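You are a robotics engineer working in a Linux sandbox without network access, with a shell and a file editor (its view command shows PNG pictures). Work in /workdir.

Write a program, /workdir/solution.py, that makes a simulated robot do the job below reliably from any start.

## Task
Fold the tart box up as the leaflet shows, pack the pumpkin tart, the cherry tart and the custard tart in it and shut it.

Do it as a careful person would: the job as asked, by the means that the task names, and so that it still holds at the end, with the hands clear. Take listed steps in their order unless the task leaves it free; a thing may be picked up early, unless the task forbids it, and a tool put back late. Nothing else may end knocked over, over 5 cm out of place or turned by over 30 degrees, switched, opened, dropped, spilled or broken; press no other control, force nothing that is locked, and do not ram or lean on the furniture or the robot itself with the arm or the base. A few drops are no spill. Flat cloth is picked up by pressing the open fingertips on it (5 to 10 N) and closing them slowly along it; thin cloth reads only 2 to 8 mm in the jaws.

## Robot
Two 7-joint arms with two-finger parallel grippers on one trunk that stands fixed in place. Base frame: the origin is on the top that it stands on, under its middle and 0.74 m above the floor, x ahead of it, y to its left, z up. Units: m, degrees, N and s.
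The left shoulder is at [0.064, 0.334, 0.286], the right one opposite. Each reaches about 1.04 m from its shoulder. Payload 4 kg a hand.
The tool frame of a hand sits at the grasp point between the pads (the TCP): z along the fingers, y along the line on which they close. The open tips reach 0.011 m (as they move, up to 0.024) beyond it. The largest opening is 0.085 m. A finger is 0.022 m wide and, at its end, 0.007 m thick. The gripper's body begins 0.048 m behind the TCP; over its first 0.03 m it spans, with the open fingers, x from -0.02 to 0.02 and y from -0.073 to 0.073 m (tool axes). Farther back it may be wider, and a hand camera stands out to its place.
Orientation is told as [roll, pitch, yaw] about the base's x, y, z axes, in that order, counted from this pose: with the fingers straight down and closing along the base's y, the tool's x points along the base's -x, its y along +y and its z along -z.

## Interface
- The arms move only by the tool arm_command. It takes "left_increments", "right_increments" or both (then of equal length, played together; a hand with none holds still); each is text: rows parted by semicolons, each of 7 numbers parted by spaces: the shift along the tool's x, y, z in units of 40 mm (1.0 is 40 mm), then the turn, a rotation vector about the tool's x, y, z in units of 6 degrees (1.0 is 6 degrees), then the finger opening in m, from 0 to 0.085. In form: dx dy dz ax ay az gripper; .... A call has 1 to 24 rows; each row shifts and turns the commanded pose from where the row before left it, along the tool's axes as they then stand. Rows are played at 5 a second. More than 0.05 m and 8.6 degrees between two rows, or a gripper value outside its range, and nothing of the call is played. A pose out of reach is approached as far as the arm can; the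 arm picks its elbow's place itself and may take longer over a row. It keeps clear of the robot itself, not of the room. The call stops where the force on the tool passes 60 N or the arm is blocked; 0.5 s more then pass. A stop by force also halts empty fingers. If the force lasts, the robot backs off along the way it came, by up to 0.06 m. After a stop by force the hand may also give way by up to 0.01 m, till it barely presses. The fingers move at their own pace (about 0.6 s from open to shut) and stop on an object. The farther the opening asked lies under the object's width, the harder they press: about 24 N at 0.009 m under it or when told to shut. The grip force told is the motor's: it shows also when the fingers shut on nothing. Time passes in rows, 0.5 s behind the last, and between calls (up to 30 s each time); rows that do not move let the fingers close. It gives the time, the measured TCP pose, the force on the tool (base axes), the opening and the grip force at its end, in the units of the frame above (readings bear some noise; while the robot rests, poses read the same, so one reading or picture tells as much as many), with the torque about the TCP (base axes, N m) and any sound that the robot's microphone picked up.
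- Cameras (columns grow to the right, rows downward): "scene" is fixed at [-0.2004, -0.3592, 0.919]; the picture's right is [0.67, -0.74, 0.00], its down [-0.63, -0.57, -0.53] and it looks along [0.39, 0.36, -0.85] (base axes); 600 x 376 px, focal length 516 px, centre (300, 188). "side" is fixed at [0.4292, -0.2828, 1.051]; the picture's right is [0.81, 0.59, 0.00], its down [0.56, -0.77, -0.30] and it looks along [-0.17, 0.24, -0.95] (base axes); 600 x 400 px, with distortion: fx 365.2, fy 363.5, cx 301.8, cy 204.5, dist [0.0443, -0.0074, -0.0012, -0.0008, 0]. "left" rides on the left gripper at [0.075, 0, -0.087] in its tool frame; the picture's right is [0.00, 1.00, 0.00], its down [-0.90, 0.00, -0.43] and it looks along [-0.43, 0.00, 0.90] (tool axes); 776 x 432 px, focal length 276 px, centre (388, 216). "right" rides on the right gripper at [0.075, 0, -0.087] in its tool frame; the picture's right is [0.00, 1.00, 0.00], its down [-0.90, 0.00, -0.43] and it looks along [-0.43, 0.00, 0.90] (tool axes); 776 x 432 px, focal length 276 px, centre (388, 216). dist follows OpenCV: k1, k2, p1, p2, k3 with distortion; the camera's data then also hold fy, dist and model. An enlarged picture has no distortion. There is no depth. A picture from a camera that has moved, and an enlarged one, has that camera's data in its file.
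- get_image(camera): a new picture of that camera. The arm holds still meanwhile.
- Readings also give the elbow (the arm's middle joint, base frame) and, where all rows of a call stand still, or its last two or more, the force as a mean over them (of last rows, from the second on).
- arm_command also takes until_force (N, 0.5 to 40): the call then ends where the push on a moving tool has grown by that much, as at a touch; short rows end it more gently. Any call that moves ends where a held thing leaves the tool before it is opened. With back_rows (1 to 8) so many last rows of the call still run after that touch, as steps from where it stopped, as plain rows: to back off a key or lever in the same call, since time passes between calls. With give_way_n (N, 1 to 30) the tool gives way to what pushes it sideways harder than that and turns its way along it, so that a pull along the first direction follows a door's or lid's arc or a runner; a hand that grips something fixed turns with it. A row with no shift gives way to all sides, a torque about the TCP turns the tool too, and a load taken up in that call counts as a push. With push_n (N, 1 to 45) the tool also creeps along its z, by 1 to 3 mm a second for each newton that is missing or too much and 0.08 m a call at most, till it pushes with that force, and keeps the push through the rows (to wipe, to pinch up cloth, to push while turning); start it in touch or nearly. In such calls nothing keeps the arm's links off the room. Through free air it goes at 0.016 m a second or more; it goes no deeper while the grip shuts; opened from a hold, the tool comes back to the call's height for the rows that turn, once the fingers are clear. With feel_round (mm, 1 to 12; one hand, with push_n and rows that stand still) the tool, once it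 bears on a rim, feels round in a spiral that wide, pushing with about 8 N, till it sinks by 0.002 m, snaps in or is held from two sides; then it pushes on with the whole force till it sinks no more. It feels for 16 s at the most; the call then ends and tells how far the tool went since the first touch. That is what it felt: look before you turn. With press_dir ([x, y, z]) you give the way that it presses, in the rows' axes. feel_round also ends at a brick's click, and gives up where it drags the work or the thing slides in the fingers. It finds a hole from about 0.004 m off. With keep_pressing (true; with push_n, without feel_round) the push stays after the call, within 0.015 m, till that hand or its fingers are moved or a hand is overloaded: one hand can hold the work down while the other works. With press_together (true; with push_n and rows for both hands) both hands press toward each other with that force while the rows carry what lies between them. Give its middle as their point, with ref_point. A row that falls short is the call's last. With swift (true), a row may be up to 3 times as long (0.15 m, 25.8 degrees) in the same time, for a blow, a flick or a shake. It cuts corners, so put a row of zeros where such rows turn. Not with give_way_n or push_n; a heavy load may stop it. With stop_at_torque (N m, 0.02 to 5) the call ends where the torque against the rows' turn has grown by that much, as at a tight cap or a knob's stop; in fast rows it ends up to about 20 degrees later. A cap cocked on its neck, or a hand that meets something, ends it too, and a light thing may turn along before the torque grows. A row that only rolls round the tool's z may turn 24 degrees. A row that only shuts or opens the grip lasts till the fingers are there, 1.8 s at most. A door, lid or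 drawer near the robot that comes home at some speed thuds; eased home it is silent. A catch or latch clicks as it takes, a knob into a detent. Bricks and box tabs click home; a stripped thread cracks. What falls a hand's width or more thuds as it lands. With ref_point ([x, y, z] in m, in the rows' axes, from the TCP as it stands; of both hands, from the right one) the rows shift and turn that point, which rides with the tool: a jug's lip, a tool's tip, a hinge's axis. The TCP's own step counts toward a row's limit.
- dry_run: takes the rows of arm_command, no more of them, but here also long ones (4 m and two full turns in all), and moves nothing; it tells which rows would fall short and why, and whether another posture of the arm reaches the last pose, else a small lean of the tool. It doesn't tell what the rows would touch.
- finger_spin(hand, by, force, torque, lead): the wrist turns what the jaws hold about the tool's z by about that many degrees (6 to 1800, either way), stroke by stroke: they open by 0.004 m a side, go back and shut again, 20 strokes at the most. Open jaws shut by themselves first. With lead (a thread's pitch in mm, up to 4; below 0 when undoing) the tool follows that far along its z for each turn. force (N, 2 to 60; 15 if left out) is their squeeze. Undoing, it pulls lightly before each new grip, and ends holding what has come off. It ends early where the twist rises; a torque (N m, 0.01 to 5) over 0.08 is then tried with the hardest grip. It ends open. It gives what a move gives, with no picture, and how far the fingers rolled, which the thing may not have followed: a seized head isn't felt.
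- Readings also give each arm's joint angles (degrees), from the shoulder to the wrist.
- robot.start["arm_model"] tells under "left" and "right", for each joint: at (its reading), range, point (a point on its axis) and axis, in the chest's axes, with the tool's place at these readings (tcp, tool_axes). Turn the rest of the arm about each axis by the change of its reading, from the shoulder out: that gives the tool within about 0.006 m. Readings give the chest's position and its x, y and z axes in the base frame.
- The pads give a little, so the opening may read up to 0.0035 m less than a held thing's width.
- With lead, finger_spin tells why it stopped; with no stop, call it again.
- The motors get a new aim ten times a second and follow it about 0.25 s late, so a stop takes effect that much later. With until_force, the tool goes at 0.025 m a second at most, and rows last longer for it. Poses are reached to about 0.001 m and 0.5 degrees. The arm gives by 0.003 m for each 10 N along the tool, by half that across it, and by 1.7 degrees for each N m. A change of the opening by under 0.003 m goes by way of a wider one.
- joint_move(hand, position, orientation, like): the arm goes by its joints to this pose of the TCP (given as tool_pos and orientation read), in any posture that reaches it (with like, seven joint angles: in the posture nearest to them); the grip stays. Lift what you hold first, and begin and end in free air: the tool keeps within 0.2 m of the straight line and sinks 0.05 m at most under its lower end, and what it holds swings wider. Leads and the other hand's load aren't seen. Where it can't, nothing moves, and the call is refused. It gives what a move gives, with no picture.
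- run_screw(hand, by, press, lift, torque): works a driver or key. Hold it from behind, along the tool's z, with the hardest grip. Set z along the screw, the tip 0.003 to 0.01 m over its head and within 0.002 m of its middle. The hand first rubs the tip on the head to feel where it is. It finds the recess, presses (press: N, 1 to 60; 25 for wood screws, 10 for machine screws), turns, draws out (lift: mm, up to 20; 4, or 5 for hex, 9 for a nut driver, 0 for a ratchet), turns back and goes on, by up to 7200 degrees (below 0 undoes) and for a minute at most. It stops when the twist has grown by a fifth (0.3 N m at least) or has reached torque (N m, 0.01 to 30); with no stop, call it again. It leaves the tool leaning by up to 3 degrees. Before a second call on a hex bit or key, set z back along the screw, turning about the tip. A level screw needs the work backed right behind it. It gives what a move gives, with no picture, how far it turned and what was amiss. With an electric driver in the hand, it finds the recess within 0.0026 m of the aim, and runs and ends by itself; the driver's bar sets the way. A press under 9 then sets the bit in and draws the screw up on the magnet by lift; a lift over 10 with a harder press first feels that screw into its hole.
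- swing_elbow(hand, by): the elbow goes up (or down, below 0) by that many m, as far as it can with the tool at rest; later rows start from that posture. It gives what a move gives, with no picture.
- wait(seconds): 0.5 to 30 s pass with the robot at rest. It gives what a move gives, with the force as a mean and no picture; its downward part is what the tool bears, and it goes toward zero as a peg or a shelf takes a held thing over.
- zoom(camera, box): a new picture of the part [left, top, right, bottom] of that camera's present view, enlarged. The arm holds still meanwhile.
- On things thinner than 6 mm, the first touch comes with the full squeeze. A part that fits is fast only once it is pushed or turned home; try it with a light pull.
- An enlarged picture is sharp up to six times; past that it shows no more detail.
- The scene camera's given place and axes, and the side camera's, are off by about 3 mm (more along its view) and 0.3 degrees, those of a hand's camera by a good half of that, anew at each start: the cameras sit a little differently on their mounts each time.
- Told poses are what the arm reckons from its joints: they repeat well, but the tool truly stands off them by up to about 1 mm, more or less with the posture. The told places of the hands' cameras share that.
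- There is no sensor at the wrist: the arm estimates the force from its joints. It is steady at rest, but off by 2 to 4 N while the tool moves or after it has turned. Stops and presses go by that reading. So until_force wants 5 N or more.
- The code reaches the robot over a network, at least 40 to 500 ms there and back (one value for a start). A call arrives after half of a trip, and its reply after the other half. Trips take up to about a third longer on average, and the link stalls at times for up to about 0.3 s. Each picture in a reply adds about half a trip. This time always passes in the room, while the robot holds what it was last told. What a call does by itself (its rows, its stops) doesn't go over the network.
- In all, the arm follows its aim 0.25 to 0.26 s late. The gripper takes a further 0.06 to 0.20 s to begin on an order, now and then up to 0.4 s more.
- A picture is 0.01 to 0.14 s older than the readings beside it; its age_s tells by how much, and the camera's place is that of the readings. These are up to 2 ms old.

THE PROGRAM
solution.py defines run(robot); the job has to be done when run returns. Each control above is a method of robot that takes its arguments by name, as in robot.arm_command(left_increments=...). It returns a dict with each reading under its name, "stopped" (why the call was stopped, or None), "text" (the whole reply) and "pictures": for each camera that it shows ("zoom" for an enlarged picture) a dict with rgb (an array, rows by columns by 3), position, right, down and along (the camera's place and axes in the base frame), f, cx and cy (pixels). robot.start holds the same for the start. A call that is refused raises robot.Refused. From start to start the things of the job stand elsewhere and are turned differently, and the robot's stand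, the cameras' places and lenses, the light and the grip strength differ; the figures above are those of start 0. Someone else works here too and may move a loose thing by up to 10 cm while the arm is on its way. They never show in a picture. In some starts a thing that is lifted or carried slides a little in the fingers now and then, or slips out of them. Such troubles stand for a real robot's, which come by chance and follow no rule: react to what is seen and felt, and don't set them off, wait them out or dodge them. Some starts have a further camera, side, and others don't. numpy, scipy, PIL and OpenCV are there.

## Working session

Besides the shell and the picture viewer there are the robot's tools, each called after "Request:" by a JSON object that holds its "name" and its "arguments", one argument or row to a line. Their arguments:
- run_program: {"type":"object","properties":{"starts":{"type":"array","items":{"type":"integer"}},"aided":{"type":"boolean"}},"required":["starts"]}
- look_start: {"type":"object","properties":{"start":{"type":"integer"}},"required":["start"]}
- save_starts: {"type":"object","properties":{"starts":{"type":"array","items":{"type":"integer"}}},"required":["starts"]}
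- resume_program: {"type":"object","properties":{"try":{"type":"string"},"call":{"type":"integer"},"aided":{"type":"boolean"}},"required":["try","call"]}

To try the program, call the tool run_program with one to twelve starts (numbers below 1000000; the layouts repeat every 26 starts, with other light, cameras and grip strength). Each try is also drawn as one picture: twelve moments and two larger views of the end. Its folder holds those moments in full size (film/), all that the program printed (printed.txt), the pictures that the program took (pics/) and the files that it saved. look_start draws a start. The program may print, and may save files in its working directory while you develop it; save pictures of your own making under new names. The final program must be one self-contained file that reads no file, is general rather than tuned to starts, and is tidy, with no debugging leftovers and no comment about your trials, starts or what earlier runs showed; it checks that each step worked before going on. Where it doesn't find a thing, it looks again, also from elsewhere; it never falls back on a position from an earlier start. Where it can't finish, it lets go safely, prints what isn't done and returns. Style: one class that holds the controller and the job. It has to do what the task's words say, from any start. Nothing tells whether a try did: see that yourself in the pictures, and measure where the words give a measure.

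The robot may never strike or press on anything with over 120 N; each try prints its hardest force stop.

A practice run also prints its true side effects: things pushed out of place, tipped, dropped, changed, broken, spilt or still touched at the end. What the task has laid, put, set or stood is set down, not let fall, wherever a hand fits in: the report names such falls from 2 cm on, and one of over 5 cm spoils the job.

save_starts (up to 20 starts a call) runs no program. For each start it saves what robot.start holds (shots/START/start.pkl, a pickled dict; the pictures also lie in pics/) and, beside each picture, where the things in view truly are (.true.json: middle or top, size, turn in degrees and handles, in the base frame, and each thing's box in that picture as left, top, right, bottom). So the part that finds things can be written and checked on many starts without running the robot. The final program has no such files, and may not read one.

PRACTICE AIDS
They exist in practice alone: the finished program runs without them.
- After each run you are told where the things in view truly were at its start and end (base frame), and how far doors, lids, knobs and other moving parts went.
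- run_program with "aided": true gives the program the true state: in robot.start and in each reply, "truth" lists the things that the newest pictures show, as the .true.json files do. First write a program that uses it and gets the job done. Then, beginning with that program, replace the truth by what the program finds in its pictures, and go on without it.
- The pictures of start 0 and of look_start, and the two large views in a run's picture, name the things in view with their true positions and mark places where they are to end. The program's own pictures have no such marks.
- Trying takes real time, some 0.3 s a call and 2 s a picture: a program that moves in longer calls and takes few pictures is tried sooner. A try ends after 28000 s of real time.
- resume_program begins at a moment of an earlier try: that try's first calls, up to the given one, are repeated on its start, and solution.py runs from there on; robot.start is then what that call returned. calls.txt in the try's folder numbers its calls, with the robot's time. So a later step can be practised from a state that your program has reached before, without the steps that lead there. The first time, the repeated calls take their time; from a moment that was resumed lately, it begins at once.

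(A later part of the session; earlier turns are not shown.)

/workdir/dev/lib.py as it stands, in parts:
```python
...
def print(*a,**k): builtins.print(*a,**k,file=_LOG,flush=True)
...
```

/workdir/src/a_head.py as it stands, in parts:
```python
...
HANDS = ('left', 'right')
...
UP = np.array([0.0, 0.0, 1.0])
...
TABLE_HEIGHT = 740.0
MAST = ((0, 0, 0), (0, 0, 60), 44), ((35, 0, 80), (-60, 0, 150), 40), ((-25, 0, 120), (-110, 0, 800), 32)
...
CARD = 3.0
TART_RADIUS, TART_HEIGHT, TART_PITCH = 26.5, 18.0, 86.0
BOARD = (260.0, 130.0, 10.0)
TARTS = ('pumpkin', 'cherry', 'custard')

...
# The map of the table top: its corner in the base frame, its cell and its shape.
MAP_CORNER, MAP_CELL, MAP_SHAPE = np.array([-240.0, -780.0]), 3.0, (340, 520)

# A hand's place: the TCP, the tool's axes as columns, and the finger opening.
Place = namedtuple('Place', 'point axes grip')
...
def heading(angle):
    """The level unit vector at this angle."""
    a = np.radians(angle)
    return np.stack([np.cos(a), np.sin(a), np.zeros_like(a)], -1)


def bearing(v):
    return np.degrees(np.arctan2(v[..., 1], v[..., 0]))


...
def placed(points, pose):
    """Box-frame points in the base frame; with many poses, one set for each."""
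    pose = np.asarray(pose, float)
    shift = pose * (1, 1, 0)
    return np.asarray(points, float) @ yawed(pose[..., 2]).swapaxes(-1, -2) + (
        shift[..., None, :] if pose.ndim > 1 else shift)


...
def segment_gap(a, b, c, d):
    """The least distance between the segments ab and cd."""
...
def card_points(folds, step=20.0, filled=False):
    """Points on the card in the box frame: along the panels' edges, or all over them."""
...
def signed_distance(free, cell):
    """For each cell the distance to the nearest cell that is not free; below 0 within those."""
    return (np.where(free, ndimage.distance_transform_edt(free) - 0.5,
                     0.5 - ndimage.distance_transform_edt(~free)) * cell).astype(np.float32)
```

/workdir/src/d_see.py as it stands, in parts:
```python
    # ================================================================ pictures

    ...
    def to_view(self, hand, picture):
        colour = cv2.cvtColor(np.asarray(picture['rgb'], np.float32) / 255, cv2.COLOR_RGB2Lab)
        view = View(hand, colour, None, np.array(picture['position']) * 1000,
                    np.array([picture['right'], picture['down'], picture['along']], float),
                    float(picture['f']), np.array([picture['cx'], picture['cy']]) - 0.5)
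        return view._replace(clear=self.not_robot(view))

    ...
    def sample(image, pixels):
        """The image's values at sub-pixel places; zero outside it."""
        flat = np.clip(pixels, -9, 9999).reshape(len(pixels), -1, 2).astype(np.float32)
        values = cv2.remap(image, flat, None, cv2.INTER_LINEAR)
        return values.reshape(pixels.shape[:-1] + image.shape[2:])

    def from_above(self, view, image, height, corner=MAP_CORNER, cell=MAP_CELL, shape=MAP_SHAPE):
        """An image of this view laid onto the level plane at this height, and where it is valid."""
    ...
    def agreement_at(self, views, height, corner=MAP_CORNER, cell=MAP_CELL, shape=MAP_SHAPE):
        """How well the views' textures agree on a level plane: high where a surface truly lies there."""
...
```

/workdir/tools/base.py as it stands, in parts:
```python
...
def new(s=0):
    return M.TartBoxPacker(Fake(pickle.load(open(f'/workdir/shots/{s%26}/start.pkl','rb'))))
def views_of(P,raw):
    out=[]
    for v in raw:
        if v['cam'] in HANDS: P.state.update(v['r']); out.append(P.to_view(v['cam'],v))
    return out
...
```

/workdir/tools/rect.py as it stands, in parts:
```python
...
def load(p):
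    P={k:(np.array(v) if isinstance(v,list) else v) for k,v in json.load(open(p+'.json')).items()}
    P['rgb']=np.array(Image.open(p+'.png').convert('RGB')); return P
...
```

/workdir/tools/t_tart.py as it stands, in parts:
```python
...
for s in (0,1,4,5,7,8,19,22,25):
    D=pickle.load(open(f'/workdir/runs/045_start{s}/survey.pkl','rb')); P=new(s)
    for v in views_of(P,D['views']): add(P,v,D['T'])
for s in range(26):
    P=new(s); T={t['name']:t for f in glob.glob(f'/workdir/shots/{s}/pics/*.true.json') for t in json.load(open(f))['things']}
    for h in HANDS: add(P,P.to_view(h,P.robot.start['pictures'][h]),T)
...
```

```bash
cd /workdir; cat >> src/d_see.py <<'E'

    def chart_table(self, views):
        """Maps the table top and the open air beyond its edges; all else counts as standing in the way."""
        corner, cell = np.array([-1200.0, -1600.0]), 8.0
        floor = cv2.GaussianBlur(self.agreement_at(views, -TABLE_HEIGHT, corner, cell, (400, 400)), (0, 0), 4)
        air = np.zeros(MAP_SHAPE, bool)
        for view in views:
            below = view.origin + (MAP_POINTS - view.origin) * (1 + TABLE_HEIGHT / view.origin[2])
            air |= self.from_above(view, view.clear, 0)[1] * self.sample(
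                floor, (below[..., :2] - corner)[..., ::-1] / cell) > 0.15
        table = cv2.GaussianBlur(self.agreement_at(views, 0), (0, 0), 2) > 0.22
        known = np.vstack([placed(card_points(self.folds, filled=True), self.pose), placed(BOARD_POINTS, self.board)])
        table |= near_points(known, 30) | near_points([(0, 0, 0), *self.shoulder.values()], 115)
        free = signed_distance(signed_distance(table | air, MAP_CELL) > -14, MAP_CELL) > 14
        gaps, _ = ndimage.label(~free)
        free |= np.bincount(gaps.ravel())[gaps] * MAP_CELL ** 2 < 6000
        self.free = signed_distance(free, MAP_CELL) > 10
        beyond = signed_distance(signed_distance(air & ~table, MAP_CELL) > 15, MAP_CELL) > -15
        self.table = signed_distance(free & ~beyond, MAP_CELL) - 25

    def chart_room(self):
        """Maps how far each point over the table lies from everything that is in the way."""
        cell = 2 * MAP_CELL
        points = MAP_POINTS[::2, ::2, None] + np.outer(np.arange(0, 400, cell), UP)
        x, y, z = np.moveaxis(points, -1, 0)
        overhead = (z > 290) & (x > 0) & (x + np.abs(y) < 620) & (np.abs(y) < 370)
        low = near_points(placed(BOARD_POINTS, self.board), 8) | near_points(self.tarts.values(), TART_RADIUS)
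        free = (self.free[::2, ::2, None] | overhead) & ~(low[::2, ::2, None] & (z <= 30))
        near = (x < 140) & (z >= 12)
        for a, b, radius in [*MAST, *((shoulder * (1, 1, 0), shoulder, 48) for shoulder in self.shoulder.values())]:
            free[near] &= segment_gap(points[near], points[near], np.array(a), np.array(b)) > radius
        self.room = signed_distance(free, cell)

    def spot_tarts(self, view, centre, half, height):
        """The tarts that a view shows near a point, taken to have their tops at this height: name, place, score."""
        cell, corner = 1.5, np.asarray(centre[:2]) - half - 36
        shape = tuple(np.broadcast_to(2 * (np.asarray(half) + 36) / cell, 2).astype(int))
        laid, valid = self.from_above(view, view.colour, height, corner, cell, shape)
        tint = cv2.GaussianBlur(laid[..., 1:] / (laid[..., :1] + 16), (0, 0), 1.0)
        marks = np.dstack([tint[..., 0], tint[..., 1] - 2 * tint[..., 0]])
        rays = heading(np.arange(0, 360, 22.5))[:, :2] / cell

        def ring(image, radius):
            return np.array([cv2.warpAffine(image, np.float32([[1, 0, -dy], [0, 1, -dx]]), shape[::-1])
                             for dx, dy in rays * radius])

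        seen = ring(valid, 18) * ring(valid, 26) > 0.99
        contrast = (ring(marks, 18) - ring(marks, 26)).clip(-0.1, 0.15) * seen[..., None]
        score = np.sort(contrast, 0)[3:10].mean(0).max(-1) * (seen.sum(0) >= 13)
        spotted = []
        for peak in np.argwhere((score > 0.03) & (score == ndimage.maximum_filter(score, 21))):
            patch = tuple(slice(max(at - 6, 0), at + 7) for at in peak)
            weight = (score[patch] - 0.6 * score[tuple(peak)]).clip(0)
            middle = np.array([part.start for part in patch]) + ndimage.center_of_mass(weight)
            colour = np.median(self.sample(tint, (middle + rays * 12)[:, ::-1]), 0)
            hue, depth = bearing(colour), np.linalg.norm(colour)
            name = 'cherry' if hue < 43 else 'pumpkin' if hue < 68 else 'custard'
            if 10 < hue < 115 and depth > 0.33:
                spotted.append((name, np.array([*(corner + cell * middle), height]), score[tuple(peak)], hue, depth))
        return spotted
E
python3 - <<'E'
p='/workdir/src/a_head.py'; s=open(p).read()
s=s.replace('''3.0, (340, 520)
''','''3.0, (340, 520)
MAP_POINTS = np.dstack([*(MAP_CORNER[:, None, None] + MAP_CELL * np.indices(MAP_SHAPE)), np.zeros(MAP_SHAPE)])
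''')
s=s.replace('''BOARD = (260.0, 130.0, 10.0)
''','''BOARD_HEIGHT, BOARD_OUTLINE = 10.0, [(-130, -65), (130, -65), (130, 65), (-130, 65)]
BOARD_POINTS = np.array(list(itertools.product(range(-125, 126, 10), range(-60, 61, 10), [BOARD_HEIGHT])))
''')
s=s.replace("TART_RADIUS, TART_HEIGHT, TART_PITCH = 26.5, 18.0, 86.0","TART_RADIUS, TART_TOP = 26.5, 17.0")
s=s.rstrip('\n')+'''


def near_points(points, radius):
    """The cells of the map within a radius of any of the points."""
    mask = np.zeros(MAP_SHAPE, np.uint8)
    for point in points:
        row, column = np.round((point[:2] - MAP_CORNER) / MAP_CELL).astype(int).tolist()
        cv2.circle(mask, (column, row), round(radius / MAP_CELL), 1, -1)
    return mask > 0


'''
open(p,'w').write(s)
E
cat > tools/t_tart2.py <<'E'
from base import *
import json
good=[];bad=[]
def test(P,v,T,tag):
    for n,p,sc,hue,dep in P.spot_tarts(v,(280,0),np.array([280,700]),27.):
        e=min((np.linalg.norm(np.array(T[k+' tart']['centre'][:2])*1000-p[:2]),k) for k in TARTS if k+' tart' in T) if any(k+' tart' in T for k in TARTS) else (999,'')
        if e[0]<12 and e[1]==n: good.append((TARTS.index(n),e[0],sc,hue,dep))
        else: bad.append(1); print(tag,n,p,'%.3f %.0f %.2f'%(sc,hue,dep),e)
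t=time.time()
for s in (0,1,4,5,7,8,19,22,25):
    D=pickle.load(open(f'/workdir/runs/045_start{s}/survey.pkl','rb')); P=new(s); n0=len(good)
    for i,v in enumerate(views_of(P,D['views'])): test(P,v,D['T'],(s,i))
    print(s,np.bincount([g[0] for g in good[n0:]],minlength=3))
print(time.time()-t)
for s in range(26):
    P=new(s); T={t['name']:t for f in glob.glob(f'/workdir/shots/{s}/pics/*.true.json') for t in json.load(open(f))['things']}
    for h in HANDS: test(P,P.to_view(h,P.robot.start['pictures'][h]),T,(s,h))
g=np.array(good); np.set_printoptions(precision=3)
for k in range(3): print(TARTS[k],(g[:,0]==k).sum(),np.percentile(g[g[:,0]==k,1:],[0,10,50,90,100],axis=0).T)
E
cd tools; python3 t_tart2.py
```

```text
(0, 0) pumpkin [33.9  90.27 27.  ] 0.030 66 0.61 (np.float64(316.88316921813913), 'custard')
(0, 0) custard [ 247.02 -100.78   27.  ] 0.051 79 0.43 (np.float64(67.62802073549133), 'custard')
(0, 0) custard [270.48 451.31  27.  ] 0.033 70 0.55 (np.float64(617.1405091395163), 'custard')
(0, 0) custard [273.07 371.68  27.  ] 0.032 69 0.58 (np.float64(538.0106141980052), 'custard')
(0, 0) custard [274.45 401.99  27.  ] 0.042 70 0.57 (np.float64(568.3217331374868), 'custard')
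(0, 0) pumpkin [280.22 -83.02  27.  ] 0.063 66 0.63 (np.float64(99.15914512671897), 'custard')
(0, 0) custard [361.2  447.45  27.  ] 0.034 71 0.53 (np.float64(626.8766446574722), 'custard')
(0, 0) pumpkin [371.79 337.06  27.  ] 0.031 66 0.59 (np.float64(522.6904504381666), 'custard')
(0, 0) custard [380.42 437.16  27.  ] 0.041 72 0.54 (np.float64(621.4257584634275), 'custard')
(0, 0) custard [431.21 437.95  27.  ] 0.031 71 0.54 (np.float64(636.9392935425558), 'custard')
(0, 0) pumpkin [448.05 -28.75  27.  ] 0.034 67 0.60 (np.float64(257.2009691694351), 'cherry')
(0, 0) pumpkin [450.69 -45.19  27.  ] 0.037 67 0.61 (np.float64(246.6018705288403), 'cherry')
(0, 0) pumpkin [453.02  10.78  27.  ] 0.037 65 0.63 (np.float64(288.88672836090507), 'custard')
(0, 0) custard [456.37 398.18  27.  ] 0.038 69 0.56 (np.float64(608.6917066156918), 'custard')
(0, 0) pumpkin [547.05 273.59  27.  ] 0.038 62 0.53 (np.float64(544.510747267241), 'custard')
(0, 1) custard [ 182.47 -179.82   27.  ] 0.042 73 0.41 (np.float64(43.50495771019245), 'custard')
(0, 1) custard [ 247.44 -117.63   27.  ] 0.043 75 0.40 (np.float64(52.41492768764228), 'custard')
(0, 1) pumpkin [ 290.53 -107.35   27.  ] 0.047 62 0.56 (np.float64(88.1459352629035), 'custard')
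(0, 1) custard [ 331.67 -329.84   27.  ] 0.057 71 0.44 (np.float64(43.0972721553165), 'pumpkin')
(0, 1) custard [ 392.54 -274.57   27.  ] 0.057 71 0.42 (np.float64(52.294055761715335), 'pumpkin')
(0, 1) pumpkin [ 447.51 -315.53   27.  ] 0.038 65 0.61 (np.float64(109.0421795458061), 'pumpkin')
(0, 1) pumpkin [474.27 -18.04  27.  ] 0.031 60 0.46 (np.float64(282.546563369199), 'cherry')
(0, 2) custard [181.4 704.   27. ] 0.034 68 0.61 (np.float64(868.993177416444), 'custard')
(0, 2) custard [191.78 680.37  27.  ] 0.041 70 0.59 (np.float64(844.9440741534719), 'custard')
(0, 2) custard [200.65 606.29  27.  ] 0.041 72 0.59 (np.float64(770.6138029521493), 'custard')
(0, 2) custard [242.96 547.53  27.  ] 0.045 72 0.57 (np.float64(711.8121553206794), 'custard')
(0, 2) custard [ 243.89 -240.41   27.  ] 0.050 74 0.45 (np.float64(41.67689797666725), 'cherry')
(0, 2) custard [271.88 452.94  27.  ] 0.037 70 0.57 (np.float64(618.8737617244527), 'custard')
(0, 2) custard [ 273.27 -271.99   27.  ] 0.038 74 0.47 (np.float64(47.00752459730696), 'cherry')
(0, 2) custard [ 300.92 -295.86   27.  ] 0.037 74 0.47 (np.float64(41.828263191495445), 'pumpkin')
(0, 2) custard [ 306.36 -267.03   27.  ] 0.030 73 0.47 (np.float64(41.357921060156656), 'pumpkin')
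(0, 2) custard [ 329.17 -329.28   27.  ] 0.064 73 0.46 (np.float64(43.23099475085778), 'pumpkin')
(0, 2) pumpkin [ 341.38 -300.     27.  ] 0.150 55 1.02 (np.float64(12.011837974894627), 'pumpkin')
(0, 2) pumpkin [ 341.41 -300.     27.  ] 0.150 55 1.02 (np.float64(12.015709423519265), 'pumpkin')
(0, 2) custard [343.69 666.21  27.  ] 0.036 73 0.55 (np.float64(838.9344562567527), 'custard')
(0, 2) custard [364.05 437.69  27.  ] 0.037 71 0.55 (np.float64(617.9968205115606), 'custard')
(0, 2) pumpkin [ 372.71 -360.88   27.  ] 0.031 67 0.62 (np.float64(79.08494516401741), 'pumpkin')
(0, 2) pumpkin [374.89 330.31  27.  ] 0.032 66 0.57 (np.float64(517.117660166792), 'custard')
(0, 2) custard [ 379.03 -282.37   27.  ] 0.044 75 0.44 (np.float64(37.45684882645691), 'pumpkin')
(0, 2) custard [385.56 388.31  27.  ] 0.031 69 0.53 (np.float64(575.7384500152064), 'custard')
(0, 2) custard [385.22 565.41  27.  ] 0.032 71 0.56 (np.float64(747.2296269687374), 'custard')
(0, 2) custard [390.95 662.36  27.  ] 0.045 75 0.56 (np.float64(843.2575503326393), 'custard')
(0, 2) custard [ 395.7 -262.4   27. ] 0.035 74 0.45 (np.float64(59.485634954936955), 'pumpkin')
(0, 2) custard [431.91 443.57  27.  ] 0.031 72 0.53 (np.float64(642.4841277330372), 'custard')
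(0, 2) custard [446.59 516.19  27.  ] 0.054 73 0.54 (np.float64(715.9965232928685), 'custard')
(0, 2) custard [447.21 535.45  27.  ] 0.052 72 0.55 (np.float64(734.5019492459949), 'custard')
(0, 2) custard [447.81 575.33  27.  ] 0.040 69 0.56 (np.float64(772.7498911999077), 'custard')
(0, 2) pumpkin [534.85 204.2   27.  ] 0.030 64 0.43 (np.float64(482.51648122143297), 'custard')
(0, 2) pumpkin [533.55 130.89  27.  ] 0.034 66 0.47 (np.float64(428.25093225212794), 'custard')
(0, 3) custard [ 180.56 -176.     27.  ] 0.042 73 0.41 (np.float64(44.101028410201245), 'custard')
(0, 3) pumpkin [ 204.11 -101.21   27.  ] 0.062 63 0.60 (np.float64(65.57281701271776), 'custard')
(0, 3) custard [ 246.48 -113.12   27.  ] 0.052 75 0.41 (np.float64(56.039188341184264), 'custard')
(0, 3) custard [ 259.61 -256.54   27.  ] 0.039 71 0.44 (np.float64(38.46476714174509), 'cherry')
(0, 3) pumpkin [274.01 384.94  27.  ] 0.038 67 0.59 (np.float64(551.3053786046727), 'custard')
(0, 3) pumpkin [ 286.03 -100.8    27.  ] 0.042 63 0.57 (np.float64(89.25984822656359), 'custard')
(0, 3) custard [ 330.   -326.85   27.  ] 0.076 70 0.45 (np.float64(40.66200659514322), 'pumpkin')
(0, 3) pumpkin [371.22 315.84  27.  ] 0.032 64 0.58 (np.float64(502.2125436372513), 'custard')
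(0, 3) pumpkin [ 372.04 -361.9    27.  ] 0.037 64 0.62 (np.float64(79.772584970684), 'pumpkin')
(0, 3) custard [ 393.66 -266.62   27.  ] 0.049 70 0.44 (np.float64(55.9070696383818), 'pumpkin')
(0, 3) pumpkin [ 442.7  -453.41   27.  ] 0.049 63 0.62 (np.float64(193.64987183968776), 'pumpkin')
(0, 3) pumpkin [477.08  20.74  27.  ] 0.031 61 0.37 (np.float64(313.9256553810029), 'cherry')
(0, 4) custard [268.06 383.11  27.  ] 0.033 69 0.57 (np.float64(548.9661647827419), 'custard')
(0, 4) pumpkin [323.77 357.42  27.  ] 0.030 68 0.55 (np.float64(531.0711205413105), 'custard')
(0, 4) custard [356.97 447.74  27.  ] 0.036 69 0.56 (np.float64(626.240737994958), 'custard')
(0, 4) custard [374.99 435.14  27.  ] 0.038 71 0.54 (np.float64(618.121207942199), 'custard')
(0, 4) custard [440.41 478.72  27.  ] 0.038 71 0.54 (np.float64(678.494001892256), 'custard')
(0, 5) custard [ 176.77 -179.12   27.  ] 0.039 73 0.40 (np.float64(48.63568223406707), 'custard')
(0, 5) pumpkin [ 202.49 -103.42   27.  ] 0.066 64 0.58 (np.float64(63.95988957872806), 'custard')
(0, 5) custard [ 241.63 -116.57   27.  ] 0.056 76 0.39 (np.float64(50.958825401311394), 'custard')
(0, 5) custard [ 248.09 -252.24   27.  ] 0.042 70 0.43 (np.float64(43.67118670666245), 'cherry')
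(0, 5) pumpkin [ 279.3 -103.    27. ] 0.054 63 0.54 (np.float64(83.01352567371868), 'custard')
(0, 5) custard [ 326.33 -330.21   27.  ] 0.069 70 0.45 (np.float64(45.027655350433974), 'pumpkin')
(0, 5) custard [ 381.73 -281.57   27.  ] 0.048 72 0.43 (np.float64(40.24896662496698), 'pumpkin')
(0, 5) pumpkin [ 437.83 -456.82   27.  ] 0.050 64 0.61 (np.float64(194.12512437597314), 'pumpkin')
(0, 5) pumpkin [530.19  25.97  27.  ] 0.040 59 0.50 (np.float64(352.97731327210136), 'cherry')
0 [153 175 128]
(1, 0) custard [212.62 361.71  27.  ] 0.059 75 0.45 (np.float64(45.75143743371909), 'pumpkin')
(1, 0) custard [269.46 -64.15  27.  ] 0.032 71 0.54 (np.float64(449.48944205173854), 'pumpkin')
(1, 0) custard [274.79 355.05  27.  ] 0.033 75 0.42 (np.float64(37.63874250633807), 'pumpkin')
(1, 0) custard [296.36 356.54  27.  ] 0.034 75 0.44 (np.float64(52.70099019912076), 'pumpkin')
(1, 0) pumpkin [335.9  346.75  27.  ] 0.041 65 0.57 (np.float64(92.2044354043187), 'pumpkin')
(1, 1) pumpkin [  35.34 -429.58   27.  ] 0.032 68 0.56 (np.float64(842.8952626861649), 'pumpkin')
(1, 1) pumpkin [  44.28 -207.01   27.  ] 0.031 67 0.56 (np.float64(627.3944912096646), 'pumpkin')
(1, 1) pumpkin [  51.4  -103.19   27.  ] 0.034 64 0.60 (np.float64(527.8000240389259), 'pumpkin')
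(1, 1) pumpkin [  81.49 -433.72   27.  ] 0.038 68 0.56 (np.float64(836.2873855207124), 'pumpkin')
(1, 1) custard [ 221.29 -375.06   27.  ] 0.043 69 0.55 (np.float64(760.6839815809734), 'pumpkin')
(1, 1) custard [ 230.06 -439.21   27.  ] 0.040 70 0.50 (np.float64(824.5024211296823), 'pumpkin')
(1, 1) pumpkin [ 241.61 -268.84   27.  ] 0.034 68 0.57 (np.float64(653.9252812029353), 'pumpkin')
(1, 1) pumpkin [ 267.75 -101.03   27.  ] 0.031 67 0.58 (np.float64(486.2814258421976), 'pumpkin')
(1, 1) cherry [ 314.9  -455.13   27.  ] 0.099 40 0.49 (np.float64(842.4844782758879), 'pumpkin')
(1, 1) pumpkin [ 381.74 -413.01   27.  ] 0.126 53 0.47 (np.float64(808.4918950384605), 'pumpkin')
(1, 1) pumpkin [ 398.61 -448.29   27.  ] 0.125 49 0.42 (np.float64(846.0941346532921), 'pumpkin')
(1, 1) pumpkin [ 403.81 -393.2    27.  ] 0.066 59 0.57 (np.float64(792.8748492912626), 'pumpkin')
(1, 1) pumpkin [ 419.05 -431.23   27.  ] 0.073 57 0.50 (np.float64(833.1466200469478), 'pumpkin')
(1, 2) custard [ 189.67 -289.46   27.  ] 0.033 71 0.53 (np.float64(677.3390202531762), 'pumpkin')
(1, 2) custard [ 230.35 -346.75   27.  ] 0.034 71 0.54 (np.float64(732.0693563321204), 'pumpkin')
(1, 2) custard [ 237.55 -407.62   27.  ] 0.032 70 0.54 (np.float64(792.7550766610748), 'pumpkin')
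(1, 2) custard [ 249.39 -237.12   27.  ] 0.032 71 0.52 (np.float64(622.1265351172976), 'pumpkin')
(1, 2) cherry [ 308.56 -431.17   27.  ] 0.031 43 0.37 (np.float64(818.126689540781), 'pumpkin')
(1, 2) custard [318.02 556.2   27.  ] 0.041 76 0.44 (np.float64(53.022418569315086), 'custard')
(1, 2) pumpkin [ 322.56 -398.85   27.  ] 0.044 59 0.52 (np.float64(787.0152021007135), 'pumpkin')
(1, 2) cherry [ 327.78 -422.68   27.  ] 0.080 40 0.38 (np.float64(811.2277426235942), 'pumpkin')
(1, 2) pumpkin [340.14 336.56  27.  ] 0.045 65 0.59 (np.float64(100.57787700555659), 'pumpkin')
(1, 2) pumpkin [ 363.45 -377.34   27.  ] 0.059 61 0.52 (np.float64(770.4478852075764), 'pumpkin')
(1, 2) pumpkin [ 403.99 -389.77   27.  ] 0.116 45 0.58 (np.float64(789.536483629713), 'pumpkin')
(1, 2) custard [414.69 -69.34  27.  ] 0.030 71 0.50 (np.float64(482.5897421787153), 'pumpkin')
(1, 2) pumpkin [ 428.79 -388.1    27.  ] 0.040 64 0.59 (np.float64(793.0542977344534), 'pumpkin')
(1, 3) custard [ 171.96 -697.98   27.  ] 0.087 108 0.35 (np.float64(1085.9305811591466), 'pumpkin')
(1, 3) pumpkin [ 175.33 -661.24   27.  ] 0.040 61 0.60 (np.float64(1049.0447880837075), 'pumpkin')
(1, 3) pumpkin [ 203.6  -600.87   27.  ] 0.056 57 0.63 (np.float64(987.0581511910416), 'pumpkin')
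(1, 3) custard [214.66 339.35  27.  ] 0.037 72 0.48 (np.float64(58.97404082651827), 'pumpkin')
(1, 3) custard [218.44 365.15  27.  ] 0.038 72 0.49 (np.float64(38.98524068361239), 'pumpkin')
(1, 3) custard [218.84 400.27  27.  ] 0.036 72 0.48 (np.float64(36.50442113692172), 'pumpkin')
(1, 3) custard [220.12 414.    27.  ] 0.034 72 0.48 (np.float64(43.0946770257944), 'pumpkin')
(1, 3) custard [ 222.75 -623.59   27.  ] 0.142 78 0.37 (np.float64(1009.0181695412161), 'pumpkin')
(1, 3) custard [223.86 442.78  27.  ] 0.034 72 0.47 (np.float64(44.295215437604945), 'cherry')
(1, 3) pumpkin [ 231.72 -709.02   27.  ] 0.040 64 0.64 (np.float64(1094.2123106689583), 'pumpkin')
(1, 3) pumpkin [ 231.63 -501.8    27.  ] 0.033 67 0.56 (np.float64(887.033849097386), 'pumpkin')
(1, 3) pumpkin [ 239.53 -659.16   27.  ] 0.038 65 0.64 (np.float64(1044.2336749991073), 'pumpkin')
(1, 3) pumpkin [ 244.59 -598.02   27.  ] 0.056 67 0.63 (np.float64(983.0488335198115), 'pumpkin')
(1, 3) custard [ 247.56 -250.58   27.  ] 0.038 68 0.56 (np.float64(635.5938173679216), 'pumpkin')
(1, 3) custard [250.31 431.77  27.  ] 0.036 70 0.51 (np.float64(39.973384890096334), 'cherry')
(1, 3) custard [ 261.65 -659.63   27.  ] 0.033 68 0.61 (np.float64(1044.673002834141), 'pumpkin')
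(1, 3) pumpkin [272.33 -93.13  27.  ] 0.034 67 0.57 (np.float64(478.5658920916269), 'pumpkin')
(1, 3) pumpkin [ 288.76 -507.71   27.  ] 0.140 50 0.37 (np.float64(893.4662557994202), 'pumpkin')
(1, 3) pumpkin [ 289.17 -564.74   27.  ] 0.033 64 0.61 (np.float64(950.4695299616997), 'pumpkin')
(1, 3) pumpkin [ 301.19 -699.9    27.  ] 0.043 67 0.62 (np.float64(1086.01407461107), 'pumpkin')
(1, 3) custard [299.91 331.54  27.  ] 0.038 72 0.47 (np.float64(71.78748322214219), 'pumpkin')
(1, 3) cherry [ 307.01 -523.12   27.  ] 0.117 42 0.37 (np.float64(909.7885053795939), 'pumpkin')
(1, 3) cherry [ 313.2  -492.09   27.  ] 0.104 40 0.45 (np.float64(879.2274654714308), 'pumpkin')
(1, 3) pumpkin [ 319.41 -445.14   27.  ] 0.127 43 0.47 (np.float64(832.8696248024548), 'pumpkin')
(1, 3) cherry [ 337.39 -468.89   27.  ] 0.146 39 0.55 (np.float64(858.1528085694246), 'pumpkin')
(1, 3) pumpkin [339.27 319.99  27.  ] 0.045 63 0.64 (np.float64(108.82285303081287), 'pumpkin')
(1, 3) custard [ 349.15 -576.26   27.  ] 0.046 68 0.58 (np.float64(966.1520921606652), 'pumpkin')
(1, 3) pumpkin [ 351.35 -532.89   27.  ] 0.062 61 0.52 (np.float64(923.2501344089687), 'pumpkin')
(1, 3) pumpkin [ 361.41 -379.47   27.  ] 0.035 63 0.55 (np.float64(772.263281085747), 'pumpkin')
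(1, 3) pumpkin [ 370.75 -478.44   27.  ] 0.146 48 0.34 (np.float64(871.5707311274269), 'pumpkin')
(1, 3) pumpkin [ 374.3  -527.59   27.  ] 0.055 66 0.60 (np.float64(920.7495032362862), 'pumpkin')
(1, 3) custard [ 374.82 -711.34   27.  ] 0.042 71 0.58 (np.float64(1103.1949262205612), 'pumpkin')
(1, 3) custard [ 375.24 -650.21   27.  ] 0.035 70 0.58 (np.float64(1042.5146489961362), 'pumpkin')
(1, 3) cherry [ 377.44 -427.96   27.  ] 0.120 41 0.64 (np.float64(822.58068543175), 'pumpkin')
(1, 3) pumpkin [ 392.01 -474.75   27.  ] 0.144 44 0.44 (np.float64(871.0732388961135), 'pumpkin')
(1, 3) pumpkin [ 401.5  -414.86   27.  ] 0.090 50 0.41 (np.float64(813.7154019471442), 'pumpkin')
(1, 3) cherry [ 402.92 -395.29   27.  ] 0.105 42 0.64 (np.float64(794.7501390918666), 'pumpkin')
(1, 3) pumpkin [444.3    2.74  27.  ] 0.032 63 0.60 (np.float64(427.9079915402429), 'pumpkin')
(1, 4) custard [211.76 390.38  27.  ] 0.033 74 0.47 (np.float64(40.594275653694716), 'pumpkin')
(1, 4) custard [217.3 458.5  27. ] 0.039 75 0.45 (np.float64(42.58011480788531), 'cherry')
(1, 4) custard [236.61 343.52  27.  ] 0.032 74 0.46 (np.float64(44.23936316206317), 'pumpkin')
(1, 4) custard [265.83 -79.84  27.  ] 0.034 71 0.53 (np.float64(465.0415015403938), 'pumpkin')
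(1, 4) custard [293.54 341.58  27.  ] 0.041 75 0.46 (np.float64(60.09004541942398), 'pumpkin')
(1, 4) custard [305.06 453.43  27.  ] 0.030 75 0.46 (np.float64(50.23010226374365), 'cherry')
(1, 4) pumpkin [333.33 331.6   27.  ] 0.047 65 0.61 (np.float64(97.29229180401751), 'pumpkin')
(1, 4) pumpkin [435.33   7.54  27.  ] 0.031 66 0.58 (np.float64(419.62466482414226), 'pumpkin')
(1, 5) custard [ 220.4 -363.3   27. ] 0.041 70 0.51 (np.float64(748.9698295002368), 'pumpkin')
(1, 5) custard [ 229.84 -426.45   27.  ] 0.038 69 0.55 (np.float64(811.7540548554136), 'pumpkin')
(1, 5) custard [ 240.22 -249.     27.  ] 0.031 69 0.55 (np.float64(634.110945657992), 'pumpkin')
(1, 5) pumpkin [265.71 -89.38  27.  ] 0.038 68 0.55 (np.float64(474.57373656009827), 'pumpkin')
< truncated lines 158-750 >
...') pumpkin [ 386.37 -455.91   27.  ] 0.039 68 0.57 (np.float64(247.2647023729051), 'custard')
(14, 'right') custard [391.63 248.53  27.  ] 0.035 74 0.47 (np.float64(367.47635841127357), 'pumpkin')
(14, 'right') custard [397.68 124.31  27.  ] 0.051 75 0.41 (np.float64(266.74463060688913), 'pumpkin')
(14, 'right') custard [397.94 159.06  27.  ] 0.048 74 0.43 (np.float64(294.2501694728263), 'pumpkin')
(14, 'right') custard [ 503.22 -343.31   27.  ] 0.032 78 0.33 (np.float64(269.2781651341384), 'custard')
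(15, 'left') custard [526.54  48.94  27.  ] 0.052 86 0.33 (np.float64(343.4404943816526), 'pumpkin')
(15, 'right') pumpkin [ 384.22 -243.39   27.  ] 0.039 64 0.54 (np.float64(384.0929852858382), 'pumpkin')
(15, 'right') custard [ 407.24 -365.61   27.  ] 0.033 68 0.54 (np.float64(502.4341229114791), 'pumpkin')
(15, 'right') pumpkin [ 487.1  -521.11   27.  ] 0.034 67 0.59 (np.float64(677.2277978307064), 'pumpkin')
(16, 'left') custard [432.01 423.85  27.  ] 0.034 70 0.52 (np.float64(585.7055676708163), 'custard')
(16, 'left') custard [438.81 406.93  27.  ] 0.030 70 0.52 (np.float64(570.4003401267221), 'custard')
(16, 'left') pumpkin [ 454.37 -142.03   27.  ] 0.035 65 0.58 (np.float64(129.7573756752969), 'custard')
(16, 'left') pumpkin [457.12 372.53  27.  ] 0.033 67 0.54 (np.float64(540.9086042386995), 'custard')
(16, 'left') pumpkin [ 536.87 -100.55   27.  ] 0.032 60 0.49 (np.float64(218.03103106337306), 'custard')
(16, 'right') custard [ 344.46 -144.5    27.  ] 0.037 77 0.58 (np.float64(20.851573200561177), 'custard')
(16, 'right') custard [ 376.3  -182.39   27.  ] 0.051 70 0.44 (np.float64(59.62526127987458), 'custard')
(16, 'right') pumpkin [ 374.68 -122.2    27.  ] 0.049 61 0.59 (np.float64(57.93241448828723), 'custard')
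(16, 'right') pumpkin [ 443.65 -469.11   27.  ] 0.036 61 0.63 (np.float64(317.8358192756107), 'cherry')
(16, 'right') custard [ 482.05 -454.78   27.  ] 0.038 70 0.35 (np.float64(330.5587895991193), 'cherry')
(17, 'left') pumpkin [299.24 630.96  27.  ] 0.031 63 0.65 (np.float64(177.9245501944061), 'pumpkin')
(17, 'left') pumpkin [306.1  342.16  27.  ] 0.051 63 0.62 (np.float64(81.68203284238244), 'cherry')
(17, 'left') custard [310.43 471.47  27.  ] 0.050 69 0.44 (np.float64(45.56366376000363), 'pumpkin')
(17, 'left') custard [320.63 703.63  27.  ] 0.035 72 0.34 (np.float64(244.06159171634872), 'pumpkin')
(17, 'left') custard [388.61 495.76  27.  ] 0.079 70 0.48 (np.float64(47.63723926942448), 'pumpkin')
(17, 'left') custard [397.38 469.91  27.  ] 0.035 69 0.48 (np.float64(43.11080715433704), 'pumpkin')
(17, 'left') pumpkin [407.96 240.4   27.  ] 0.035 61 0.65 (np.float64(56.8207711679349), 'custard')
(17, 'left') custard [421.6  384.75  27.  ] 0.037 69 0.48 (np.float64(42.98623753013877), 'cherry')
(17, 'left') custard [448.92 294.4   27.  ] 0.040 70 0.47 (np.float64(45.994431213401775), 'custard')
(17, 'left') pumpkin [479.23 375.75  27.  ] 0.033 64 0.63 (np.float64(100.28282729786433), 'cherry')
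(17, 'left') custard [556.64  51.01  27.  ] 0.046 75 0.36 (np.float64(290.02461695762094), 'custard')
(17, 'right') pumpkin [304.2  315.95  27.  ] 0.052 63 0.63 (np.float64(97.82584333097782), 'cherry')
(17, 'right') custard [307.69 457.61  27.  ] 0.061 70 0.49 (np.float64(47.51304864026725), 'pumpkin')
(17, 'right') custard [390.13 481.9   27.  ] 0.069 70 0.49 (np.float64(40.37819653894933), 'pumpkin')
(17, 'right') custard [394.7  459.96  27.  ] 0.050 70 0.51 (np.float64(39.7490622525484), 'pumpkin')
(17, 'right') pumpkin [397.21 223.38  27.  ] 0.049 62 0.65 (np.float64(73.84709785431694), 'custard')
(17, 'right') custard [411.86 403.7   27.  ] 0.049 70 0.49 (np.float64(41.105308656864274), 'cherry')
(17, 'right') custard [418.24 380.09  27.  ] 0.060 70 0.49 (np.float64(39.257984233651435), 'cherry')
(17, 'right') pumpkin [435.61 155.7   27.  ] 0.032 65 0.62 (np.float64(145.01462955984175), 'custard')
(17, 'right') custard [448.06 277.66  27.  ] 0.049 70 0.47 (np.float64(49.03410993705662), 'custard')
(17, 'right') pumpkin [533.11 408.91  27.  ] 0.034 65 0.65 (np.float64(156.9869362230007), 'cherry')
(17, 'right') pumpkin [567.47 368.52  27.  ] 0.030 64 0.63 (np.float64(179.34207494262938), 'custard')
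(18, 'left') custard [309.51 327.58  27.  ] 0.031 71 0.46 (np.float64(431.616412526673), 'pumpkin')
(18, 'left') custard [308.57 -62.22  27.  ] 0.036 79 0.34 (np.float64(42.02784120054538), 'pumpkin')
(18, 'left') custard [310.73 434.64  27.  ] 0.034 70 0.51 (np.float64(538.6850124766461), 'pumpkin')
(18, 'left') custard [ 329.14 -131.57   27.  ] 0.031 78 0.37 (np.float64(37.31179992922032), 'pumpkin')
(18, 'left') custard [328.39 428.45  27.  ] 0.033 72 0.50 (np.float64(533.0115560451981), 'pumpkin')
(18, 'left') custard [335.06 -80.22  27.  ] 0.037 77 0.37 (np.float64(39.117046901948065), 'pumpkin')
(18, 'left') custard [354.5  -93.05  27.  ] 0.036 79 0.36 (np.float64(51.67207586482656), 'pumpkin')
(18, 'left') custard [360.87 325.97  27.  ] 0.034 71 0.47 (np.float64(433.7135038874785), 'pumpkin')
(18, 'left') pumpkin [ 388.68 -112.66   27.  ] 0.036 68 0.56 (np.float64(85.12509695677247), 'pumpkin')
(18, 'left') custard [390.98 -72.34  27.  ] 0.048 69 0.54 (np.float64(92.56113078505291), 'pumpkin')
(18, 'left') custard [391.99 468.96  27.  ] 0.033 72 0.48 (np.float64(579.6784193612028), 'pumpkin')
(18, 'left') custard [391.88 518.93  27.  ] 0.046 71 0.50 (np.float64(629.099741122989), 'pumpkin')
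(18, 'left') custard [392.53 268.44  27.  ] 0.030 72 0.49 (np.float64(382.818052417285), 'pumpkin')
(18, 'left') custard [394.23 320.55  27.  ] 0.036 70 0.48 (np.float64(434.02752528134937), 'pumpkin')
(18, 'right') pumpkin [ 395.96 -453.51   27.  ] 0.042 61 0.65 (np.float64(277.1587646126423), 'custard')
(19, 'left') custard [388.32 456.17  27.  ] 0.034 74 0.34 (np.float64(43.456042515418), 'cherry')
(19, 'left') custard [474.47 561.86  27.  ] 0.058 74 0.38 (np.float64(44.87321575696015), 'pumpkin')
(19, 'left') custard [491.45 482.    27.  ] 0.063 74 0.38 (np.float64(44.67061518182461), 'pumpkin')
(19, 'right') custard [285.94 413.14  27.  ] 0.041 69 0.42 (np.float64(68.75386371488088), 'custard')
(19, 'right') custard [298.68 459.01  27.  ] 0.065 68 0.70 (np.float64(22.049595085607212), 'custard')
(19, 'right') pumpkin [362.89 256.07  27.  ] 0.034 63 0.59 (np.float64(234.38332602624143), 'custard')
(19, 'right') custard [419.81 527.58  27.  ] 0.041 69 0.45 (np.float64(46.194719909767514), 'pumpkin')
(19, 'right') pumpkin [459.68 493.84  27.  ] 0.124 61 0.77 (np.float64(24.73622225251157), 'pumpkin')
(19, 'right') custard [469.58 544.15  27.  ] 0.033 68 0.46 (np.float64(26.54853306106999), 'pumpkin')
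(19, 'right') custard [486.85 456.32  27.  ] 0.059 70 0.45 (np.float64(65.43048048538914), 'pumpkin')
(20, 'left') custard [325.61 325.61  27.  ] 0.042 70 0.51 (np.float64(85.49125489542162), 'pumpkin')
(20, 'left') custard [364.66 339.57  27.  ] 0.045 79 0.38 (np.float64(44.61861475893877), 'pumpkin')
(20, 'left') custard [395.77 558.62  27.  ] 0.035 79 0.40 (np.float64(45.98337125731477), 'custard')
(20, 'left') custard [417.22 465.88  27.  ] 0.030 79 0.39 (np.float64(41.291710622727756), 'cherry')
(20, 'left') custard [442.04 357.95  27.  ] 0.055 80 0.38 (np.float64(40.49069704766813), 'pumpkin')
(20, 'right') pumpkin [ 303.02 -399.45   27.  ] 0.047 63 0.62 (np.float64(769.836222613155), 'pumpkin')
(20, 'right') pumpkin [323.27 291.49  27.  ] 0.036 64 0.60 (np.float64(107.0278671262772), 'pumpkin')
(20, 'right') custard [362.79 313.73  27.  ] 0.039 72 0.44 (np.float64(63.75243352287981), 'pumpkin')
(20, 'right') custard [411.82 466.92  27.  ] 0.036 72 0.45 (np.float64(37.0246030247388), 'cherry')
(20, 'right') custard [418.47 438.3   27.  ] 0.044 72 0.45 (np.float64(39.6766368560461), 'cherry')
(20, 'right') custard [435.45 381.03  27.  ] 0.038 73 0.43 (np.float64(37.5327056277192), 'pumpkin')
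(20, 'right') custard [442.48 334.81  27.  ] 0.062 72 0.42 (np.float64(49.90341201060058), 'pumpkin')
(20, 'right') pumpkin [527.81 395.2   27.  ] 0.030 67 0.59 (np.float64(129.62146956744382), 'pumpkin')
(21, 'left') custard [ 360.17 -109.54   27.  ] 0.033 79 0.37 (np.float64(65.28555854098771), 'pumpkin')
(21, 'left') custard [ 368.08 -301.36   27.  ] 0.050 76 0.62 (np.float64(25.72215952652096), 'custard')
(21, 'left') pumpkin [ 406.15 -129.21   27.  ] 0.041 68 0.55 (np.float64(91.82633788534925), 'pumpkin')
(21, 'left') custard [ 440.51 -252.73   27.  ] 0.042 68 0.55 (np.float64(97.89648095547278), 'cherry')
(21, 'left') custard [441.21 475.27  27.  ] 0.044 72 0.49 (np.float64(647.714088497113), 'pumpkin')
(21, 'left') pumpkin [451.74 -84.41  27.  ] 0.031 67 0.54 (np.float64(152.38870481648553), 'pumpkin')
(21, 'right') custard [ 332.7  -361.87   27.  ] 0.034 77 0.40 (np.float64(48.21511135539196), 'custard')
(21, 'right') custard [ 358.02 -135.65   27.  ] 0.053 77 0.37 (np.float64(45.69811680208545), 'pumpkin')
(21, 'right') pumpkin [ 406.29 -161.46   27.  ] 0.038 66 0.50 (np.float64(86.29125514443147), 'pumpkin')
(21, 'right') custard [ 414.22 -337.23   27.  ] 0.031 77 0.38 (np.float64(49.28940917963457), 'custard')
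(21, 'right') pumpkin [ 440.47 -509.97   27.  ] 0.044 67 0.58 (np.float64(197.5421594654756), 'custard')
(21, 'right') pumpkin [457.3 132.3  27. ] 0.032 66 0.49 (np.float64(323.841482045784), 'pumpkin')
(21, 'right') pumpkin [ 546.08 -132.92   27.  ] 0.030 61 0.48 (np.float64(227.81232346236314), 'pumpkin')
(21, 'right') pumpkin [548.26 -79.39  27.  ] 0.032 62 0.49 (np.float64(242.41321800027634), 'pumpkin')
(21, 'right') pumpkin [ 552.25 -105.03   27.  ] 0.033 62 0.49 (np.float64(238.90273894769007), 'pumpkin')
(21, 'right') pumpkin [ 567.06 -193.99   27.  ] 0.035 61 0.49 (np.float64(229.56955326462503), 'cherry')
(22, 'left') custard [396.71  21.02  27.  ] 0.043 73 0.36 (np.float64(65.24146566265948), 'custard')
(22, 'left') pumpkin [486.27 559.62  27.  ] 0.040 58 0.46 (np.float64(607.8394679987324), 'custard')
(22, 'left') pumpkin [512.83 533.61  27.  ] 0.037 58 0.46 (np.float64(588.4790983208977), 'custard')
(22, 'left') pumpkin [536.12 509.02  27.  ] 0.034 55 0.43 (np.float64(571.2501284697637), 'custard')
(22, 'right') custard [ 418.37 -226.54   27.  ] 0.055 70 0.39 (np.float64(47.41564085122911), 'pumpkin')
(22, 'right') custard [ 489.03 -187.71   27.  ] 0.058 69 0.39 (np.float64(43.028776064367385), 'pumpkin')
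(22, 'right') pumpkin [562.52 -92.48  27.  ] 0.037 64 0.57 (np.float64(150.66541324298393), 'pumpkin')
(23, 'right') pumpkin [ 395.97 -465.52   27.  ] 0.035 64 0.57 (np.float64(314.00648708759377), 'custard')
(23, 'right') pumpkin [ 539.18 -156.06   27.  ] 0.035 60 0.49 (np.float64(279.3860031052694), 'custard')
(24, 'left') custard [424.43 510.21  27.  ] 0.046 75 0.38 (np.float64(40.547953933381805), 'pumpkin')
(24, 'left') custard [444.1  391.14  27.  ] 0.038 76 0.38 (np.float64(41.13895821052409), 'cherry')
(24, 'left') custard [471.79 446.84  27.  ] 0.037 76 0.39 (np.float64(42.12741144890714), 'pumpkin')
(24, 'left') custard [484.5  479.98  27.  ] 0.073 75 0.40 (np.float64(47.18214051191316), 'pumpkin')
(24, 'right') pumpkin [287.6  325.14  27.  ] 0.038 68 0.56 (np.float64(81.03617594879597), 'custard')
(24, 'right') custard [314.96 294.08  27.  ] 0.037 77 0.38 (np.float64(57.01210783864601), 'custard')
(24, 'right') pumpkin [ 320.53 -381.68   27.  ] 0.039 66 0.58 (np.float64(698.2906392734811), 'custard')
(24, 'right') custard [319.61 -62.6   27.  ] 0.045 69 0.50 (np.float64(380.6919212401427), 'custard')
(24, 'right') pumpkin [369.73 105.17  27.  ] 0.044 67 0.52 (np.float64(209.83768346710877), 'custard')
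(24, 'right') custard [370.5  419.76  27.  ] 0.054 77 0.41 (np.float64(42.10136027992177), 'cherry')
(24, 'right') pumpkin [374.22 229.91  27.  ] 0.032 68 0.52 (np.float64(85.31586535913061), 'custard')
(24, 'right') pumpkin [379.94  17.27  27.  ] 0.057 66 0.53 (np.float64(297.965863552169), 'custard')
(24, 'right') custard [393.74 261.55  27.  ] 0.040 77 0.37 (np.float64(59.32317555975551), 'custard')
(24, 'right') custard [437.34 410.45  27.  ] 0.030 75 0.42 (np.float64(38.516948095338776), 'cherry')
(24, 'right') custard [444.01 371.6   27.  ] 0.043 77 0.40 (np.float64(46.25812451095404), 'cherry')
(24, 'right') custard [476.24 451.85  27.  ] 0.078 76 0.43 (np.float64(43.22390894657525), 'pumpkin')
(24, 'right') custard [518.13 384.61  27.  ] 0.034 69 0.56 (np.float64(115.43497323069307), 'cherry')
(25, 'left') custard [ 266.23 -313.9    27.  ] 0.040 73 0.47 (np.float64(37.24123998016727), 'cherry')
(25, 'left') pumpkin [285.29 358.93  27.  ] 0.030 64 0.57 (np.float64(621.2217715783509), 'pumpkin')
(25, 'left') custard [ 308.05 -341.4    27.  ] 0.046 72 0.49 (np.float64(33.77782639195701), 'cherry')
(25, 'left') pumpkin [354.66 385.75  27.  ] 0.037 68 0.55 (np.float64(657.2977270483066), 'pumpkin')
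(25, 'left') custard [ 367.54 -381.11   27.  ] 0.031 73 0.46 (np.float64(25.924385563873166), 'custard')
(25, 'left') custard [372.49 375.94  27.  ] 0.039 70 0.54 (np.float64(651.2764933319667), 'pumpkin')
(25, 'left') pumpkin [388.7 336.   27. ] 0.031 65 0.55 (np.float64(616.2597036483791), 'pumpkin')
(25, 'left') custard [ 413.36 -309.43   27.  ] 0.030 74 0.42 (np.float64(60.971760656263136), 'custard')
(25, 'left') pumpkin [ 433.11 -479.23   27.  ] 0.046 65 0.63 (np.float64(136.66784961305837), 'custard')
(25, 'left') pumpkin [ 434.02 -350.52   27.  ] 0.044 66 0.62 (np.float64(60.27298254415963), 'custard')
(25, 'left') pumpkin [ 433.91 -276.24   27.  ] 0.049 65 0.61 (np.float64(99.75787405475798), 'custard')
(25, 'left') custard [435.84 447.13  27.  ] 0.043 70 0.54 (np.float64(735.9273400359589), 'pumpkin')
(25, 'left') custard [436.78 423.34  27.  ] 0.043 70 0.53 (np.float64(713.3601213160687), 'pumpkin')
(25, 'left') pumpkin [495.6  357.97  27.  ] 0.034 60 0.60 (np.float64(671.839944152824), 'pumpkin')
(25, 'right') custard [ 191.74 -286.89   27.  ] 0.055 76 0.38 (np.float64(48.41665048172836), 'pumpkin')
(25, 'right') custard [ 237.2  -219.96   27.  ] 0.070 75 0.40 (np.float64(40.3771492125907), 'pumpkin')
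(25, 'right') custard [ 312.56 -271.08   27.  ] 0.034 75 0.40 (np.float64(38.13979744236287), 'cherry')
(25, 'right') custard [ 334.62 -285.63   27.  ] 0.034 76 0.38 (np.float64(38.73287120971889), 'cherry')
(25, 'right') custard [ 359.41 -405.27   27.  ] 0.040 75 0.41 (np.float64(51.38481677052495), 'custard')
(25, 'right') pumpkin [ 462.67 -384.38   27.  ] 0.052 59 0.56 (np.float64(93.09738586913913), 'custard')
pumpkin 1565 [[ 0.092  0.711  2.521  5.628 11.752]
 [ 0.075  0.15   0.15   0.15   0.15 ]
 [50.366 53.045 54.456 55.77  58.407]
 [ 0.579  0.957  1.017  1.049  1.084]]
cherry 2151 [[ 0.053  1.043  3.253  5.75  11.252]
 [ 0.115  0.15   0.15   0.15   0.15 ]
 [24.301 30.592 32.93  34.729 35.405]
 [ 0.429  1.036  1.17   1.227  1.287]]
custard 1273 [[ 0.138  0.653  2.843  4.9    8.642]
 [ 0.043  0.15   0.15   0.15   0.15 ]
 [78.76  82.7   86.029 89.222 99.091]
 [ 0.46   0.578  0.627  0.658  0.681]]
```

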